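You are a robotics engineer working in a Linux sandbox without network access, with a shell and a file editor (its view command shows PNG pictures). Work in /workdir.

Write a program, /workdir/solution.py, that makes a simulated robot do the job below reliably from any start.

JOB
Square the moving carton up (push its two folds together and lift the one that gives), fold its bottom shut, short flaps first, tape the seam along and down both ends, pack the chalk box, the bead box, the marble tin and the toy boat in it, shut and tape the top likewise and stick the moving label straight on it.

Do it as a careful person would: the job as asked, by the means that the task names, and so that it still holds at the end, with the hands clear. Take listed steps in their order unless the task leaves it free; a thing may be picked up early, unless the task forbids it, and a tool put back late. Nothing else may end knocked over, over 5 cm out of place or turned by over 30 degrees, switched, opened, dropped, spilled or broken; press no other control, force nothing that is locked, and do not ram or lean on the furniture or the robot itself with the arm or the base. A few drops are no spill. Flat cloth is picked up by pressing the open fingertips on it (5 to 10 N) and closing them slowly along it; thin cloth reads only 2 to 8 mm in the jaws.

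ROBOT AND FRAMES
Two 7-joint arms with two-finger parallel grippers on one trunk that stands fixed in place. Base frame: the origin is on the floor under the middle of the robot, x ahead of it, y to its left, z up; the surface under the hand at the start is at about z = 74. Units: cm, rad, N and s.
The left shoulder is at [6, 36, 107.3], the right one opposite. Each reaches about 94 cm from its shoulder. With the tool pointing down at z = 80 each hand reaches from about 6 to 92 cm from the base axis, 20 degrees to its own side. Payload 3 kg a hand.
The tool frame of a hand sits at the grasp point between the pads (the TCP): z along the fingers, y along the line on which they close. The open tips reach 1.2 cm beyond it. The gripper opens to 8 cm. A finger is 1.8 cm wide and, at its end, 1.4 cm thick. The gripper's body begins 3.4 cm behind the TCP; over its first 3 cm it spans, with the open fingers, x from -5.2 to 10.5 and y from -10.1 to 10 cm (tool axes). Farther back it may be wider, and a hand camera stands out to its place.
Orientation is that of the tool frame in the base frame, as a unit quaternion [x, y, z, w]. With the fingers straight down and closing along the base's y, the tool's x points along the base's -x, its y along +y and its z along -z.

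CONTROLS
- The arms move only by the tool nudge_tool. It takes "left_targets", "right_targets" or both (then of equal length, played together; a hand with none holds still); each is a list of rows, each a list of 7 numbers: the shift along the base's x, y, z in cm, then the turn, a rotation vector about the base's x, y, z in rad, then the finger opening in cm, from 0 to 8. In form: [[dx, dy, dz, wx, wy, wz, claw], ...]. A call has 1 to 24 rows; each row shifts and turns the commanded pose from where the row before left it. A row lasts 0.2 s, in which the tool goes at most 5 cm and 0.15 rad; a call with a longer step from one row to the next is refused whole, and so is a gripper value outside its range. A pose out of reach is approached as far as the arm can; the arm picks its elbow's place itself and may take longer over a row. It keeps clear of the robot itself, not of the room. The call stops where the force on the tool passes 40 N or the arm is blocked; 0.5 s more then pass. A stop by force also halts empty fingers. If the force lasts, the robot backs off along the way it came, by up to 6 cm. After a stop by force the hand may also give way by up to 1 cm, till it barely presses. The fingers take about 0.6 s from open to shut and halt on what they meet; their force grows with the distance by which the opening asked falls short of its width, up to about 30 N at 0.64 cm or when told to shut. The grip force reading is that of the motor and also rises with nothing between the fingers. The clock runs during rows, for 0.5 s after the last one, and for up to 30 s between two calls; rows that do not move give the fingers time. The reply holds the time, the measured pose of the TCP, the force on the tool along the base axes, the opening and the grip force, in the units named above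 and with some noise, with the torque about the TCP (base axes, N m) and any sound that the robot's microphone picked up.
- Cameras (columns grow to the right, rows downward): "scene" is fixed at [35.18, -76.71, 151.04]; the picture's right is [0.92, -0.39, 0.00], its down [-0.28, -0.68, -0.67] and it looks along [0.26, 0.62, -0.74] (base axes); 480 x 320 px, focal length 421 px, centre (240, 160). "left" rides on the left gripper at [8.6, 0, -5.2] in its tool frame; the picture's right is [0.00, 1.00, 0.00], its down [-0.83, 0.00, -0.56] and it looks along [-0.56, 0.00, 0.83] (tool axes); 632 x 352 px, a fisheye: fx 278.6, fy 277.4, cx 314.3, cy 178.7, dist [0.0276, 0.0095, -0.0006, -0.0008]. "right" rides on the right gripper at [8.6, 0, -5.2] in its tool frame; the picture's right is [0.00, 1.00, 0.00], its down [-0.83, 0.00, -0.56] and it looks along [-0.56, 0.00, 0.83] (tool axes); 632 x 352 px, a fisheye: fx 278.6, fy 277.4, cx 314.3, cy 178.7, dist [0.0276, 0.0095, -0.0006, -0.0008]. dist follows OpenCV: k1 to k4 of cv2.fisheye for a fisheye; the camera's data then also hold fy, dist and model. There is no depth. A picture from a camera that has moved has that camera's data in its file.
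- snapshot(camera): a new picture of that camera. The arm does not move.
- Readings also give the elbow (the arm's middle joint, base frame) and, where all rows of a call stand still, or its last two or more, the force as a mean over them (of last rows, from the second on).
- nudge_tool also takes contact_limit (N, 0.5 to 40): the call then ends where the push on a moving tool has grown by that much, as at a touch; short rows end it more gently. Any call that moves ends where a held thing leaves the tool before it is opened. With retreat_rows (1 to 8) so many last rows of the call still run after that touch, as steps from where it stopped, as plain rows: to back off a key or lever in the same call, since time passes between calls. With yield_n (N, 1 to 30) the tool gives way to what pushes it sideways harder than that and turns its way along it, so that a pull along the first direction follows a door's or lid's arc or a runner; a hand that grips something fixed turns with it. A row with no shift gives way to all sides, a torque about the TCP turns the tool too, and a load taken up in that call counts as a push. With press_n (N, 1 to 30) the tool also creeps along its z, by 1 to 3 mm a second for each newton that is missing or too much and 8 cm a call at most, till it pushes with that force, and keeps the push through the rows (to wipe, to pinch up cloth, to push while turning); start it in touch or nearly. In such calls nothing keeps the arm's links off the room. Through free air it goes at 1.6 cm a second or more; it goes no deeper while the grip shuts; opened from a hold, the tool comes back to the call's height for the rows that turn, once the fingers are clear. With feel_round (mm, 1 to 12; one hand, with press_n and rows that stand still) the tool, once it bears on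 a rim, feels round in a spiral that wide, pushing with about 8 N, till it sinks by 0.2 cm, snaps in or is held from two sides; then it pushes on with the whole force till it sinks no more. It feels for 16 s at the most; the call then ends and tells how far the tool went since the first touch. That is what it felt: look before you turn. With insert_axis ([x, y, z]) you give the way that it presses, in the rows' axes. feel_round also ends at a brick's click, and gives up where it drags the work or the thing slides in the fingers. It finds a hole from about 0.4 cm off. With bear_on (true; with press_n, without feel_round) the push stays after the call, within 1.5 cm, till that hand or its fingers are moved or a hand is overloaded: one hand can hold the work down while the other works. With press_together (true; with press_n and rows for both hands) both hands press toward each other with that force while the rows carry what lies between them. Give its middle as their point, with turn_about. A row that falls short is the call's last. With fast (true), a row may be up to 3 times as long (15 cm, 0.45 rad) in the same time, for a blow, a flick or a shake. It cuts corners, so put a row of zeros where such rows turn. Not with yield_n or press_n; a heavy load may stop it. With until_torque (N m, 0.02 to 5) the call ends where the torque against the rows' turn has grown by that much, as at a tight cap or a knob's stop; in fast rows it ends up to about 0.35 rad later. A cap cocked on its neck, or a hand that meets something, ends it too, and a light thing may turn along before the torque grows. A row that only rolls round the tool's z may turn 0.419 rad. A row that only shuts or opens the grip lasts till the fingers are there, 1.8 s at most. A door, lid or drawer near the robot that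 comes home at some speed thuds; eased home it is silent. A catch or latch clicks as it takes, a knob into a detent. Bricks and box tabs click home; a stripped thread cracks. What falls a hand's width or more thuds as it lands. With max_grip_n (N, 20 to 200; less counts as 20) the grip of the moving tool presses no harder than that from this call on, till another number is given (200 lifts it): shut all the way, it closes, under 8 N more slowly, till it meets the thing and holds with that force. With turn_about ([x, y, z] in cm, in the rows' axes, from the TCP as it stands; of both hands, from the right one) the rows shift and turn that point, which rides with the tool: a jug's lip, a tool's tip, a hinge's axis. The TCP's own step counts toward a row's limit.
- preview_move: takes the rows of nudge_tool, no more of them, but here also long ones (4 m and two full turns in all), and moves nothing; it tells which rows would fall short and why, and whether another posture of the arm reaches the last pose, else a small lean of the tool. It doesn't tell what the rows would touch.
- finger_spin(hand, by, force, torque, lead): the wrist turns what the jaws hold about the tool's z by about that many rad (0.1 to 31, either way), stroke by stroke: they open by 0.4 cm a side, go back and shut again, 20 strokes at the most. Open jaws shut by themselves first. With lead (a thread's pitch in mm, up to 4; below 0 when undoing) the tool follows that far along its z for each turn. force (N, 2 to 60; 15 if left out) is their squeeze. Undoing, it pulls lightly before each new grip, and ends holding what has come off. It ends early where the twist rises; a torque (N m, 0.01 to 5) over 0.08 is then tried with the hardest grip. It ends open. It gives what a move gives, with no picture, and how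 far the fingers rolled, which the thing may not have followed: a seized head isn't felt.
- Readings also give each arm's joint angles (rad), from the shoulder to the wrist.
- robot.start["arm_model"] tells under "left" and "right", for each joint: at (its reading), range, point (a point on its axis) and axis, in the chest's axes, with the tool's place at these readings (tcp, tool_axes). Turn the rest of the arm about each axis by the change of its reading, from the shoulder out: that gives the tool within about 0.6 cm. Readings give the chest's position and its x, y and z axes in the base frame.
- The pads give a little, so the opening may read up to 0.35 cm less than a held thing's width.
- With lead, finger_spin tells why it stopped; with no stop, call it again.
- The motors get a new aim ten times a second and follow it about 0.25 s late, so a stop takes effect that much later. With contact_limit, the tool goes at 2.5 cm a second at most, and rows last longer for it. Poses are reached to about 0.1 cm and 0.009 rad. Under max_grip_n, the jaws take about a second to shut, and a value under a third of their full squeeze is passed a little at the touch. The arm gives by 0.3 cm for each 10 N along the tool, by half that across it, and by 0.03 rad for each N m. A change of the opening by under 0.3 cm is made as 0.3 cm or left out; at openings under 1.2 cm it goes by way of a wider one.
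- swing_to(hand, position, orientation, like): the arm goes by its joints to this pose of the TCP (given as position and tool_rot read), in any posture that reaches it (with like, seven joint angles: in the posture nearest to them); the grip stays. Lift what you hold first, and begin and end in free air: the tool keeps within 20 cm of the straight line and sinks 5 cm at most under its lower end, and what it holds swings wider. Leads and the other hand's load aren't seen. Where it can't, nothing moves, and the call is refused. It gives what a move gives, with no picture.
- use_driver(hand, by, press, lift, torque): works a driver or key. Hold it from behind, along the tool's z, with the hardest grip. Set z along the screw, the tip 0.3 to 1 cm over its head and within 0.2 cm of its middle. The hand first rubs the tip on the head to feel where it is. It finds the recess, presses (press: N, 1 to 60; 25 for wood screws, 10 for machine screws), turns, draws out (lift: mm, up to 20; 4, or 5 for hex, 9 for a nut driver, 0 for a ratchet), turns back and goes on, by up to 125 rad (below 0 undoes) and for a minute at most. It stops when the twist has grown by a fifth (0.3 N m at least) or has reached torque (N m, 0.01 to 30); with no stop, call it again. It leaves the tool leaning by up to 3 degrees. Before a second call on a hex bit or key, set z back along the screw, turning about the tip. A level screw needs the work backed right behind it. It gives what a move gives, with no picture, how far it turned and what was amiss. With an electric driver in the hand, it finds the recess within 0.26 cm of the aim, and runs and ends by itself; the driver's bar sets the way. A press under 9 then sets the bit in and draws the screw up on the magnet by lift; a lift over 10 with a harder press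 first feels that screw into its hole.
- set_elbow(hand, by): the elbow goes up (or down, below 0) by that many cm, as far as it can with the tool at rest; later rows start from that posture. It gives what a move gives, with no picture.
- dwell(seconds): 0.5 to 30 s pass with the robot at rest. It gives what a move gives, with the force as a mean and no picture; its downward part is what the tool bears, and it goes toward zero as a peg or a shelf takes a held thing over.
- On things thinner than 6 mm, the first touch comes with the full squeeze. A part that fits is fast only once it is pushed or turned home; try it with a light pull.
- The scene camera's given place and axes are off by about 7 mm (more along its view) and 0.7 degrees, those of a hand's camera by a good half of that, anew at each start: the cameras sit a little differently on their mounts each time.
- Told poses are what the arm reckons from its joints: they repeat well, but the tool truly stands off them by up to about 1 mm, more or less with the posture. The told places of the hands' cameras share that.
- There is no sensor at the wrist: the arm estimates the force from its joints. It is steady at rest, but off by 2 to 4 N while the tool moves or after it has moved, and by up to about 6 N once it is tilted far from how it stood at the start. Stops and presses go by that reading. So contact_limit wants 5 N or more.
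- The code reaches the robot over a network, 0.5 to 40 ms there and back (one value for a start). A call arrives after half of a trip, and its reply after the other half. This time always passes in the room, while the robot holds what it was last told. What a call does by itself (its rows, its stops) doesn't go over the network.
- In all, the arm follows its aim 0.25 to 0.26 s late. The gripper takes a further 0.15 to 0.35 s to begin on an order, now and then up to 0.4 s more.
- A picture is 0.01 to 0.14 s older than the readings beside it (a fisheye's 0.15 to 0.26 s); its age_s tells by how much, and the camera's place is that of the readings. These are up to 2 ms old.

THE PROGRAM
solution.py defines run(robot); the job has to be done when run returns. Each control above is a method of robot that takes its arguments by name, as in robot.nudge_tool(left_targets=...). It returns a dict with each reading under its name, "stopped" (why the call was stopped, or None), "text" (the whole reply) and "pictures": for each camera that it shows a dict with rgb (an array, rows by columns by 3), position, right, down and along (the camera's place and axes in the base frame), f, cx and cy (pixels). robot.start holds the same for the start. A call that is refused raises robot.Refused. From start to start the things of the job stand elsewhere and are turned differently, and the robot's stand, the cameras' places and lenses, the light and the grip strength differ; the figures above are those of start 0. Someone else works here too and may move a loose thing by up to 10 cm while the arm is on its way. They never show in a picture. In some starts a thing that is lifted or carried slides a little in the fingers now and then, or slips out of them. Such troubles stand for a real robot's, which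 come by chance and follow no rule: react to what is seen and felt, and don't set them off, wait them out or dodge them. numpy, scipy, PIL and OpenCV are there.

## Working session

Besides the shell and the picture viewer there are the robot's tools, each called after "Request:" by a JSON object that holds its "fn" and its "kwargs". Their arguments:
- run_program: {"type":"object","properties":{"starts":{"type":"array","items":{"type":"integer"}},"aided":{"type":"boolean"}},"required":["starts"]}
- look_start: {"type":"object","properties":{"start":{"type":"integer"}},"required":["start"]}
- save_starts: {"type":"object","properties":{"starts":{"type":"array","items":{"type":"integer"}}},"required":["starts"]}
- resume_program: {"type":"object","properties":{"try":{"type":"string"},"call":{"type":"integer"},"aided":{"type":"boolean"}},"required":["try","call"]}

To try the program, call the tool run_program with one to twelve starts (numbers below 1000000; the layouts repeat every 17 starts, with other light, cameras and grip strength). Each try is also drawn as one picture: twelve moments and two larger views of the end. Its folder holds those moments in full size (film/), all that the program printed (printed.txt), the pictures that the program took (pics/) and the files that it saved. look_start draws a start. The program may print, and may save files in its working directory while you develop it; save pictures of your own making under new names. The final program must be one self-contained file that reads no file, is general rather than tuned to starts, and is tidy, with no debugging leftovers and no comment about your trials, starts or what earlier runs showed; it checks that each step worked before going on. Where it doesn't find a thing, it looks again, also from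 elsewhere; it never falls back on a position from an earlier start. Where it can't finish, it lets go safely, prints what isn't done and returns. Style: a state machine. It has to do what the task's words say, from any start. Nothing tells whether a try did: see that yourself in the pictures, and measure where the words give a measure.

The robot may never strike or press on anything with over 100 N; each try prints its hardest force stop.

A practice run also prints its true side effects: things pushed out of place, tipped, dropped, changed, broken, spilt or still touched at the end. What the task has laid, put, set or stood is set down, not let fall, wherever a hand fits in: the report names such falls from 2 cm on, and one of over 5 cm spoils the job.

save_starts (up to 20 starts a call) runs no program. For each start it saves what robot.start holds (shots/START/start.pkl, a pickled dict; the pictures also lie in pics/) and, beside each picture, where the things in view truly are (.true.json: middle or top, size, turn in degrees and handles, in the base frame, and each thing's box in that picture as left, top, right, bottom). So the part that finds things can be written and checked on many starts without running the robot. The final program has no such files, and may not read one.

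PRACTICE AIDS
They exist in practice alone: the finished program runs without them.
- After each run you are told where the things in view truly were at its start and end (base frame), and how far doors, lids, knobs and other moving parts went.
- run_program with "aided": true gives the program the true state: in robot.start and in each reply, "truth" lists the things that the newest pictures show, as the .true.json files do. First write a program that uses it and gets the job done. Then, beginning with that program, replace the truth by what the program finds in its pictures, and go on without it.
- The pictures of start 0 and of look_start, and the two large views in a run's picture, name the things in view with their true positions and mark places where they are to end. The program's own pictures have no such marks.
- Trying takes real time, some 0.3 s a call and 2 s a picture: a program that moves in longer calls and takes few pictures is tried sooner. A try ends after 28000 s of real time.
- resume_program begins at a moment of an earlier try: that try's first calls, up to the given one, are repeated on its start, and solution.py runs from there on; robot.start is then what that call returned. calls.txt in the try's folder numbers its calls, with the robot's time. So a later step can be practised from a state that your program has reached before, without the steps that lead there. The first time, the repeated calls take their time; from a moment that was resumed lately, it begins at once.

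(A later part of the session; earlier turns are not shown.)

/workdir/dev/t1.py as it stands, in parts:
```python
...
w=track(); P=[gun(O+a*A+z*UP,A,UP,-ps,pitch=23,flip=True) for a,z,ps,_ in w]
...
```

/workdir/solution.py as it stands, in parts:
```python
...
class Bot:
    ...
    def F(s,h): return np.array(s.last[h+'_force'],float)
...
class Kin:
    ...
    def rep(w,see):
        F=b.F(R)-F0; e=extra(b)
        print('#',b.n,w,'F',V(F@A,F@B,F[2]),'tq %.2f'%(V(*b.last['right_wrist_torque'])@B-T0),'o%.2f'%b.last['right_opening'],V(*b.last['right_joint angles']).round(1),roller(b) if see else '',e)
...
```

View /workdir/tmp/m.png

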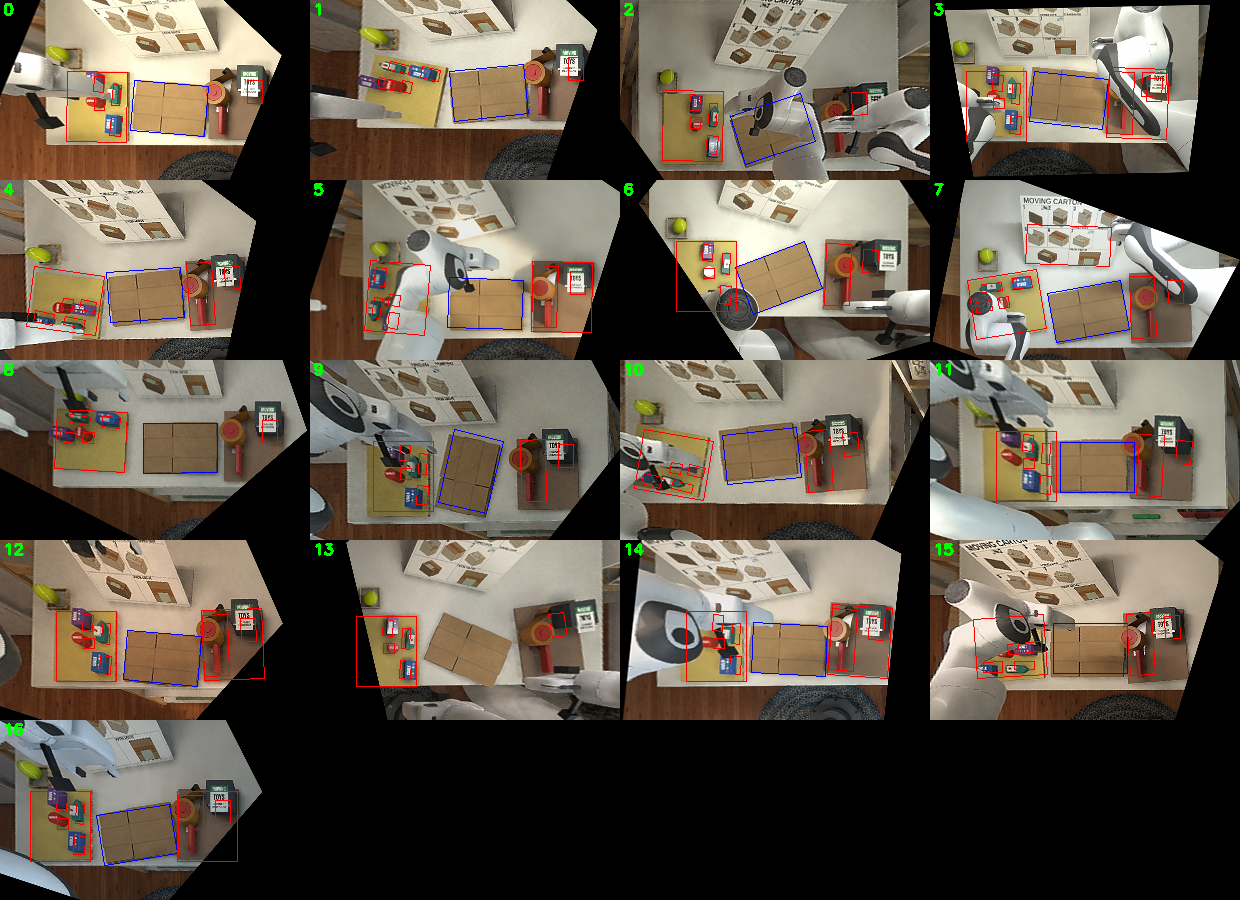

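```bash
mkdir -p /workdir/src; cd /workdir/src; cat > a_geom.py <<'E'
"""Squares up a moving carton, tapes its bottom, packs four toys, tapes its top and labels it.

Lengths are in cm and angles in degrees, joint angles in rad. A pose is a pair (position, rotation matrix).
"""
import cv2
import numpy as np
from scipy.optimize import least_squares
from scipy.sparse import coo_matrix
from scipy.sparse.csgraph import dijkstra
from scipy.spatial import cKDTree
from scipy.spatial.transform import Rotation

LEFT, RIGHT = "left", "right"
HANDS = (LEFT, RIGHT)
UP = np.array([0.0, 0.0, 1.0])
TABLE = 74.0


class Trouble(Exception):
    """A step did not work."""


# ---------------------------------------------------------------- geometry

def vec(*values):
    return np.array(values, float)


def unit(v):
    return np.asarray(v, float) / np.linalg.norm(v)


def sin(degrees):
    return np.sin(np.radians(degrees))


def cos(degrees):
    return np.cos(np.radians(degrees))


def heading(degrees):
    return vec(cos(degrees), sin(degrees), 0)


def bearing(v):
    return np.degrees(np.arctan2(v[1], v[0]))


def wrap(degrees, period=360):
    return (degrees + period / 2) % period - period / 2


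def turn(axis, degrees):
    return Rotation.from_rotvec(unit(axis) * np.radians(degrees)).as_matrix()


def tool(fingers, camera):
    """Orientation of a hand whose fingers point one way and whose camera stands out the other way."""
    z = unit(fingers)
    x = unit(camera - z * np.dot(camera, z))
    return np.column_stack([x, np.cross(z, x), z])


def leaning(camera, degrees=0.0):
    """Fingers down, camera toward a level direction, the wrist leaning toward the camera's side."""
    return tool(-UP * cos(degrees) - camera * sin(degrees), camera)


class Place:
    """A level frame: a along its heading, b to the left of that, z above the table."""

    def __init__(self, x, y, yaw):
        self.x, self.y, self.yaw = float(x), float(y), float(yaw)
        self.a, self.b = heading(yaw), heading(yaw + 90)

    def __call__(self, a=0.0, b=0.0, z=0.0):
        return vec(self.x, self.y, TABLE + z) + a * self.a + b * self.b

    def local(self, point):
        d = point - self()
        return np.stack([d @ self.a, d @ self.b, d[..., 2]], -1)

    def moved(self, a=0.0, b=0.0, yaw=0.0):
        return Place(*self(a, b)[:2], self.yaw + yaw)

    def facing(self, yaw, period=180):
        """The same place with the one of its equivalent headings that is nearest to yaw."""
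        return Place(self.x, self.y, yaw + wrap(self.yaw - yaw, period))


def between(first, second, share):
    swing = Rotation.from_matrix(second[1] @ first[1].T).as_rotvec()
    return first[0] + (second[0] - first[0]) * share, Rotation.from_rotvec(swing * share).as_matrix() @ first[1]


def dense(poses, step, angle):
    out = [poses[0][:2]]
    for first, second in zip(poses, poses[1:]):
        swing = Rotation.from_matrix(second[1] @ first[1].T).magnitude()
        n = max(1, int(np.ceil(max(np.linalg.norm(second[0] - first[0]) / step, swing / angle))))
        out += [between(first, second, i / n) for i in range(1, n + 1)]
    return out


E
cat > b_kin.py <<'E'
# ---------------------------------------------------------------- arm kinematics (the left arm mirrors the right)

JOINT_LOW = vec(-2.86, -1.73, -2.86, 0.1, -2.86, -0.58, -3.65)
JOINT_HIGH = vec(2.86, 1.73, 2.86, 3.04, 2.86, 3.12, 2.08)
SHOULDER = vec(6, -36, 107.3)
UPPER_ARM, FOREARM, WRIST = vec(8.25, 0, 31.6), vec(-8.25, 0, 38.4), vec(-8.8, 0, 20.7)
MIRROR = {LEFT: vec(1, -1, 1), RIGHT: vec(1, 1, 1)}
HAND_POINTS = np.array([[0, 0, 1.2], [0, 10, -3.4], [0, -10, -3.4], [11, 0, -5], [0, 0, -14]])


def mirrored(hand, pose):
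    m = MIRROR[hand]
    return pose[0] * m, pose[1] * np.outer(m, m)


def about_z(q):
    c, s, o = np.cos(q), np.sin(q), np.zeros_like(q)
    return np.moveaxis(np.array([[c, -s, o], [s, c, o], [o, o, o + 1]]), (0, 1), (-2, -1))


def about_y(q):
    c, s, o = np.cos(q), np.sin(q), np.zeros_like(q)
    return np.moveaxis(np.array([[c, o, s], [o, o + 1, o], [-s, o, c]]), (0, 1), (-2, -1))


def forward(q):
    """Tool position and orientation, elbow, wrist and link orientations of the right arm."""
    links = [about_z(q[..., 0])]
    for i, about in enumerate((about_y, about_z, about_y, about_z, about_y, about_z), 1):
        links.append(links[-1] @ about(q[..., i]))
    elbow = SHOULDER + links[2] @ UPPER_ARM
    wrist = elbow + links[3] @ FOREARM
    return wrist + links[5] @ WRIST, links[6], elbow, wrist, links


def postures(hand, pose, samples=160):
    """The postures that reach a pose with the second joint positive, over the range of the last joint."""
    p, axes = mirrored(hand, pose)
    q7 = np.linspace(JOINT_LOW[6], JOINT_HIGH[6], samples)
    link6 = axes @ about_z(-q7)
    wrist = p - SHOULDER - link6 @ WRIST
    upper, fore = np.linalg.norm(UPPER_ARM), np.linalg.norm(FOREARM)
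    found = []
    with np.errstate(invalid="ignore", divide="ignore"):
        q4 = 0.467 + np.arccos(((wrist ** 2).sum(1) - upper ** 2 - fore ** 2) / (2 * upper * fore))
        in4, in6 = about_y(-q4) @ UPPER_ARM + FOREARM, np.einsum("nji,nj->ni", link6, wrist)
        roll = np.arcsin(-in6[:, 1] / in4[:, 0])
        for q5 in (roll, (2 * np.pi - roll) % (2 * np.pi) - np.pi):
            q6 = np.arctan2(in4[:, 0] * np.cos(q5), in4[:, 2]) - np.arctan2(in6[:, 0], in6[:, 2])
            q6 = (q6 + 2) % (2 * np.pi) - 2
            m = link6 @ about_y(-q6) @ about_z(-q5) @ about_y(-q4)
            found.append(np.stack([np.arctan2(m[:, 1, 2], m[:, 0, 2]), np.arccos(m[:, 2, 2]),
                                   np.arctan2(m[:, 2, 1], -m[:, 2, 0]), q4, q5, q6, q7], 1))
        q = np.concatenate(found)
        return q[((q > JOINT_LOW) & (q < JOINT_HIGH)).all(1)]


def ease(q):
    """How far a posture is from the joints' ends, the table, the other arm's base and an upright upper arm."""
    _, _, elbow, wrist, _ = forward(q)
    other_base = np.linalg.norm(wrist[..., :2] - vec(6, 36), axis=-1)
    return np.minimum.reduce([np.minimum(q - JOINT_LOW, JOINT_HIGH - q).min(-1), (elbow[..., 2] - 96) / 30,
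                              (wrist[..., 2] - 83) / 20, (other_base - 18) / 20, (-14 - elbow[..., 1]) / 30,
                              q[..., 1] - 0.1])


def follow(hand, q, poses):
    """The least ease on the way, and the last posture, of arms that follow poses with the least joint motion."""
    worst = ease(q)
    for pose in dense(poses, 3, 0.12):
        p, axes = mirrored(hand, pose)
        for last in (False, False, True):
            tcp, now, elbow, wrist, links = forward(q)
            error = np.c_[(p - tcp) / 30, Rotation.from_matrix(axes @ now.transpose(0, 2, 1)).as_rotvec()]
            if last:
                worst = np.minimum(worst, ease(q) - 20 * np.linalg.norm(error, axis=1))
                break
            axis = np.stack([link[..., 1 if i % 2 else 2] for i, link in enumerate(links)], 1)
            origin = np.stack([elbow * 0 + SHOULDER] * 3 + [elbow, wrist, wrist, tcp], 1)
            jt = np.concatenate([np.cross(axis, tcp[:, None] - origin) / 30, axis], 2)
            q = q + (jt @ np.linalg.solve(jt.transpose(0, 2, 1) @ jt + 1e-4 * np.eye(6), error[..., None]))[..., 0]
    return worst, q


def body_points(hand, q, load=None):
    tcp, axes, elbow, wrist, _ = forward(q)
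    points = (HAND_POINTS if load is None else np.r_[HAND_POINTS, load]) * MIRROR[hand]
    points = tcp[..., None, :] + np.einsum("...ij,nj->...ni", axes, points)
    return np.concatenate([points, np.stack([elbow, (elbow + wrist) / 2, wrist], -2)], -2) * MIRROR[hand]


def joint_path(hand, poses, link=0.3):
    """One posture for each of closely spaced poses, where the elbow and wrist may shift freely on the way."""
    found = [postures(hand, pose, 240) for pose in poses]
    if not all(len(q) for q in found):
        return None
    stage = np.concatenate([np.full(len(q), i) for i, q in enumerate(found)])
    q = np.concatenate(found)
    room = ease(q)
    pairs = cKDTree(np.c_[q, stage * link * 0.6]).query_pairs(link * 1.2, output_type="ndarray")
    pairs = pairs[(np.abs(np.diff(stage[pairs], axis=1))[:, 0] <= 1) & (room[pairs].min(1) > 0.03)]
    cost = (np.linalg.norm(q[pairs[:, 0]] - q[pairs[:, 1]], axis=1) + 0.02) * (1 + (0.3 / room[pairs].min(1)) ** 2)
    total, before, _ = dijkstra(coo_matrix((cost, pairs.T), (len(q),) * 2), False, np.flatnonzero(stage == 0),
                                return_predecessors=True, min_only=True)
    ends = np.flatnonzero(stage == len(poses) - 1)
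    node = ends[np.argmin(total[ends])]
    if not np.isfinite(total[node]):
        return None
    path = {}
    while node >= 0:
        path[stage[node]] = q[node]
        node = before[node]
    return [path[i] for i in range(len(poses))]


E
cat > c_arms.py <<'E'
# ---------------------------------------------------------------- moving the arms

class Arms:
    """Keeps the commanded poses and the newest readings, and turns lists of poses into rows."""

    def __init__(self, robot):
        self.robot = robot
        self.readings = dict(robot.start)
        self.heard = ""
        self.aim = {hand: self.pose(hand) for hand in HANDS}
        self.claw = {hand: float(np.clip(self.opening(hand), 0, 8)) for hand in HANDS}

    def call(self, name, **arguments):
        reply = getattr(self.robot, name)(**arguments)
        self.readings.update(reply)
        self.heard += " " + str(reply.get("heard") or "")
        return reply

    def pose(self, hand):
        return (np.array(self.readings[hand + "_position"], float),
                Rotation.from_quat(self.readings[hand + "_tool_rot"]).as_matrix())

    def force(self, hand):
        return np.array(self.readings[hand + "_force"], float)

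    def opening(self, hand):
        return float(self.readings[hand + "_opening"])

    def joints(self, hand):
        return np.array(self.readings[hand + "_joint angles"], float)

    def shifted(self, hand, shift):
        return self.aim[hand][0] + shift, self.aim[hand][1]

    def rows(self, ways, step, angle):
        """Rows for ways, each a list of (position, orientation[, opening]); their n-th poses are reached together."""
        out = {hand: [] for hand in ways}
        at = {hand: (*self.aim[hand], self.claw[hand]) for hand in ways}
        for i in range(max(map(len, ways.values()))):
            goal = {hand: (*way[i], at[hand][2])[:3] if i < len(way) else at[hand] for hand, way in ways.items()}
            legs = {hand: np.r_[goal[hand][0] - at[hand][0],
                                Rotation.from_matrix(goal[hand][1] @ at[hand][1].T).as_rotvec()] for hand in ways}
            n = max(1, *(int(np.ceil(max(np.linalg.norm(leg[:3]) / step, np.linalg.norm(leg[3:]) / angle) - 1e-6))
                         for leg in legs.values()))
            for hand, leg in legs.items():
                out[hand] += [[*map(float, leg / n), float(goal[hand][2])]] * n
            at = goal
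        return out

    def move(self, ways, step=4.8, angle=0.145, hold=0, strict=True, **options):
        """Plays the ways. Returns whether they ran to their end; if strict, anything else is trouble."""
        rows = self.rows(ways, step, angle)
        rows = {hand: r + [[0.0] * 6 + r[-1][6:]] * hold for hand, r in rows.items()}
        for first in range(0, len(next(iter(rows.values()))), 24):
            part = {hand: r[first:first + 24] for hand, r in rows.items()}
            reply = self.call("nudge_tool", **{hand + "_targets": r for hand, r in part.items()}, **options)
            short = bool(reply["stopped"]) or "out of reach" in reply["text"]
            for hand, r in part.items():
                self.claw[hand] = r[-1][6]
                p, axes = self.aim[hand]
                for row in r:
                    p, axes = p + row[:3], Rotation.from_rotvec(row[3:6]).as_matrix() @ axes
                self.aim[hand] = self.pose(hand) if short or "press_n" in options else (p, axes)
            if short:
                if strict:
                    raise Trouble("a move ended early (%s)" % (reply["stopped"] or "out of reach"))
                return False
        return True

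    def shift(self, shifts, **options):
        return self.move({hand: [self.shifted(hand, d)] for hand, d in shifts.items()}, **options)

    def grip(self, openings, **options):
        return self.move({hand: [(*self.aim[hand], c)] for hand, c in openings.items()}, **options)

    def swing(self, hand, pose, like):
        try:
            reply = self.call("swing_to", hand=hand, position=list(map(float, pose[0])), like=list(map(float, like)),
                              orientation=list(map(float, Rotation.from_matrix(pose[1]).as_quat())))
        except self.robot.Refused as refusal:
            raise Trouble("the %s arm found no way (%s)" % (hand, refusal)) from None
        self.aim[hand] = self.pose(hand)
        if reply["stopped"]:
            raise Trouble("the %s arm was stopped on its way" % hand)

    def route(self, hand, goal, floor, load=None):
        """Swings to a posture, by way of another one where that keeps the arm over the floor and off the other."""
        now, other = self.joints(hand), RIGHT if hand == LEFT else LEFT
        spread = np.random.default_rng(0).normal(size=(400, 7)) * np.linspace(0, 1.2, 400)[:, None]
        via = np.clip((now + goal) / 2 + spread, JOINT_LOW + 0.1, JOINT_HIGH - 0.1)
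        share = np.linspace(0, 1, 12)[:, None, None]
        points = body_points(hand, np.concatenate([now + share * (via - now), via + share * (goal - via)]), load)
        apart = np.linalg.norm(points[..., None, :] - body_points(other, self.joints(other)), axis=-1).min(-1)
        room = np.stack([points[..., 2] - floor, apart - 16, np.hypot(points[..., 0], points[..., 1]) - 22], -1)
        lack = np.maximum(0, np.minimum(0, np.minimum(room[0], room[-1])) - room).max((0, 2, 3))
        travel = np.linalg.norm(np.diff(points[:, :, 0], axis=0), axis=-1).sum(0)
        best = np.argmin(lack + np.linalg.norm(via - now, axis=1) + np.linalg.norm(goal - via, axis=1) + 0.03 * travel)
        for first, last in ((now, via[best]), (via[best], goal)) if best > 20 else ((now, goal),):
            n = int(np.ceil(np.abs(last - first).max() / 1.7))
            for q in np.linspace(first, last, n + 1)[1:]:
                self.swing(hand, mirrored(hand, forward(q)[:2]), q)

    def enter(self, plans, floor=98.0, load=None):
        """Takes each hand through free air to the first of its poses, in a posture that can follow the others."""
        direct = {}
        for hand, poses in plans.items():
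            now, choices = self.joints(hand), postures(hand, poses[0])
            if not len(choices):
                raise Trouble("a place is out of the %s arm's reach" % hand)
            room = follow(hand, choices, poses)[0]
            if follow(hand, now[None], [self.aim[hand], *poses])[0][0] > min(0.15, room.max() - 0.05):
                direct[hand] = poses[:1]
            else:
                worth = np.minimum(room, 0.4) - 0.03 * np.abs(choices - now).sum(1)
                self.route(hand, choices[np.argmax(worth)], floor, load)
        if direct:
            self.move(direct)

    def picture(self, camera):
        return self.call("snapshot", camera=camera)["pictures"][camera]


E
cat > z_dev.py <<'E'
# ---- dev only
import pickle, json, time, traceback
np.set_printoptions(precision=1, suppress=True, linewidth=220)
_log=open('log.txt','w')
def log(*a): _log.write(' '.join(str(x) for x in a)+'\n'); _log.flush()
TRUTH={}; NCALL=[0]; QUIET=[False]
def _f(v): return '['+' '.join('%.1f'%x for x in v)+']'
_call=Arms.call
def _logged(self,name,**kw):
    try: rep=_call(self,name,**kw)
    except Exception as e: log('REFUSED',name,e); raise
    NCALL[0]+=1
    if name=='snapshot':
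        for t in rep.get('truth') or []: TRUTH[t['name']]=dict(t,n=NCALL[0])
        return rep
    hs=[h for h in HANDS if h+'_targets' in kw or kw.get('hand')==h]
    ex=[l for l in rep['text'].split('\n') if not l.startswith(('t:','left_','right_','chest','left joints','right joints','stops so far'))]
    if not QUIET[0] or ex and not ex[0].startswith('heard'):
        log('#%d %.0fs%s'%(NCALL[0],rep['t'],' sw' if name=='swing_to' else ''),*['%s%s F%s o%.1f q%s'%(h[0].upper(),_f(self.pose(h)[0]),_f(self.force(h)),self.opening(h),_f(self.joints(h))) for h in hs],' | '.join(ex)[:200])
    return rep
Arms.call=_logged
def snap(arms,cam,name):
    pic=arms.picture(cam); tr=arms.readings.get('truth')
    pickle.dump({'pic':pic,'truth':tr,'state':{k:v for k,v in arms.readings.items() if k.startswith(('left','right','t'))and k!='truth'}},open(name+'.pkl','wb')); cv2.imwrite(name+'.png',pic['rgb'][:,:,::-1]); return pic
def tell(*keys):
    for n,t in TRUTH.items():
        if any(k in n for k in keys) and t['n']==NCALL[0]: log('   T',n,{k:v for k,v in t.items() if k in('centre','top','yaw','tilt','now','handles')})
def angles():
    c=TRUTH.get('moving carton')
    log('   A',' '.join('%s=%.0f'%(''.join(w[0] for w in n.split()[2:]),t['now']) for n,t in sorted(TRUTH.items()) if 'now' in t and t['n']>=NCALL[0]-1), c and (c['centre'],c['yaw'],c['tilt']))
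E
cat > ../dev/mk.sh <<'E'
#!/bin/bash
cd /workdir; cat src/[a-y]_*.py src/z_dev.py "$@" > solution.py; python3 -m py_compile solution.py
E
cat > ../dev/e1.py <<'E'
def run(robot):
    m=Arms(robot); X,Y=vec(1,0,0),vec(0,1,0)
    for t in robot.start.get('truth') or []: TRUTH[t['name']]=dict(t,n=0)
    pickle.dump(robot.start,open('start.pkl','wb'))
    P1={LEFT:(vec(42,25,112),leaning(-X,-12)),RIGHT:(vec(42,-25,112),leaning(-X,-12))}
    P2={LEFT:(vec(60,22,112),leaning(Y,-20)),RIGHT:(vec(60,-22,112),leaning(-Y,-20))}
    m.enter({h:[P1[h],P2[h]] for h in HANDS})
    for h in HANDS: snap(m,h,h[0]+'1')
    m.move({h:[P2[h]] for h in HANDS})
    for h in HANDS: snap(m,h,h[0]+'2')
    c=TRUTH['moving carton']; F=Place(*c['centre'][:2],c['yaw']).moved(7.5); angles()
    G=Place(F.x-4,F.y,F.yaw+np.clip(-90-F.yaw,-12,12))
    P=lambda F,z:(F(0,0,z+1.2),leaning(-F.b),8)
    m.move({LEFT:[(vec(52,38,112),leaning(Y))],RIGHT:[P(F,14)]}); m.move({RIGHT:[P(F,2)]})
    m.move({RIGHT:[P(F,.55)]},step=.4,hold=2)
    m.move({RIGHT:[P(G,.55)]},step=1,angle=.06,hold=2)
    m.move({RIGHT:[P(G,25)]}); snap(m,RIGHT,'r3'); angles(); log('wanted',G(-7.5),G.yaw)
E
cd ..; dev/mk.sh dev/e1.py
```

```text
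(no output)
```

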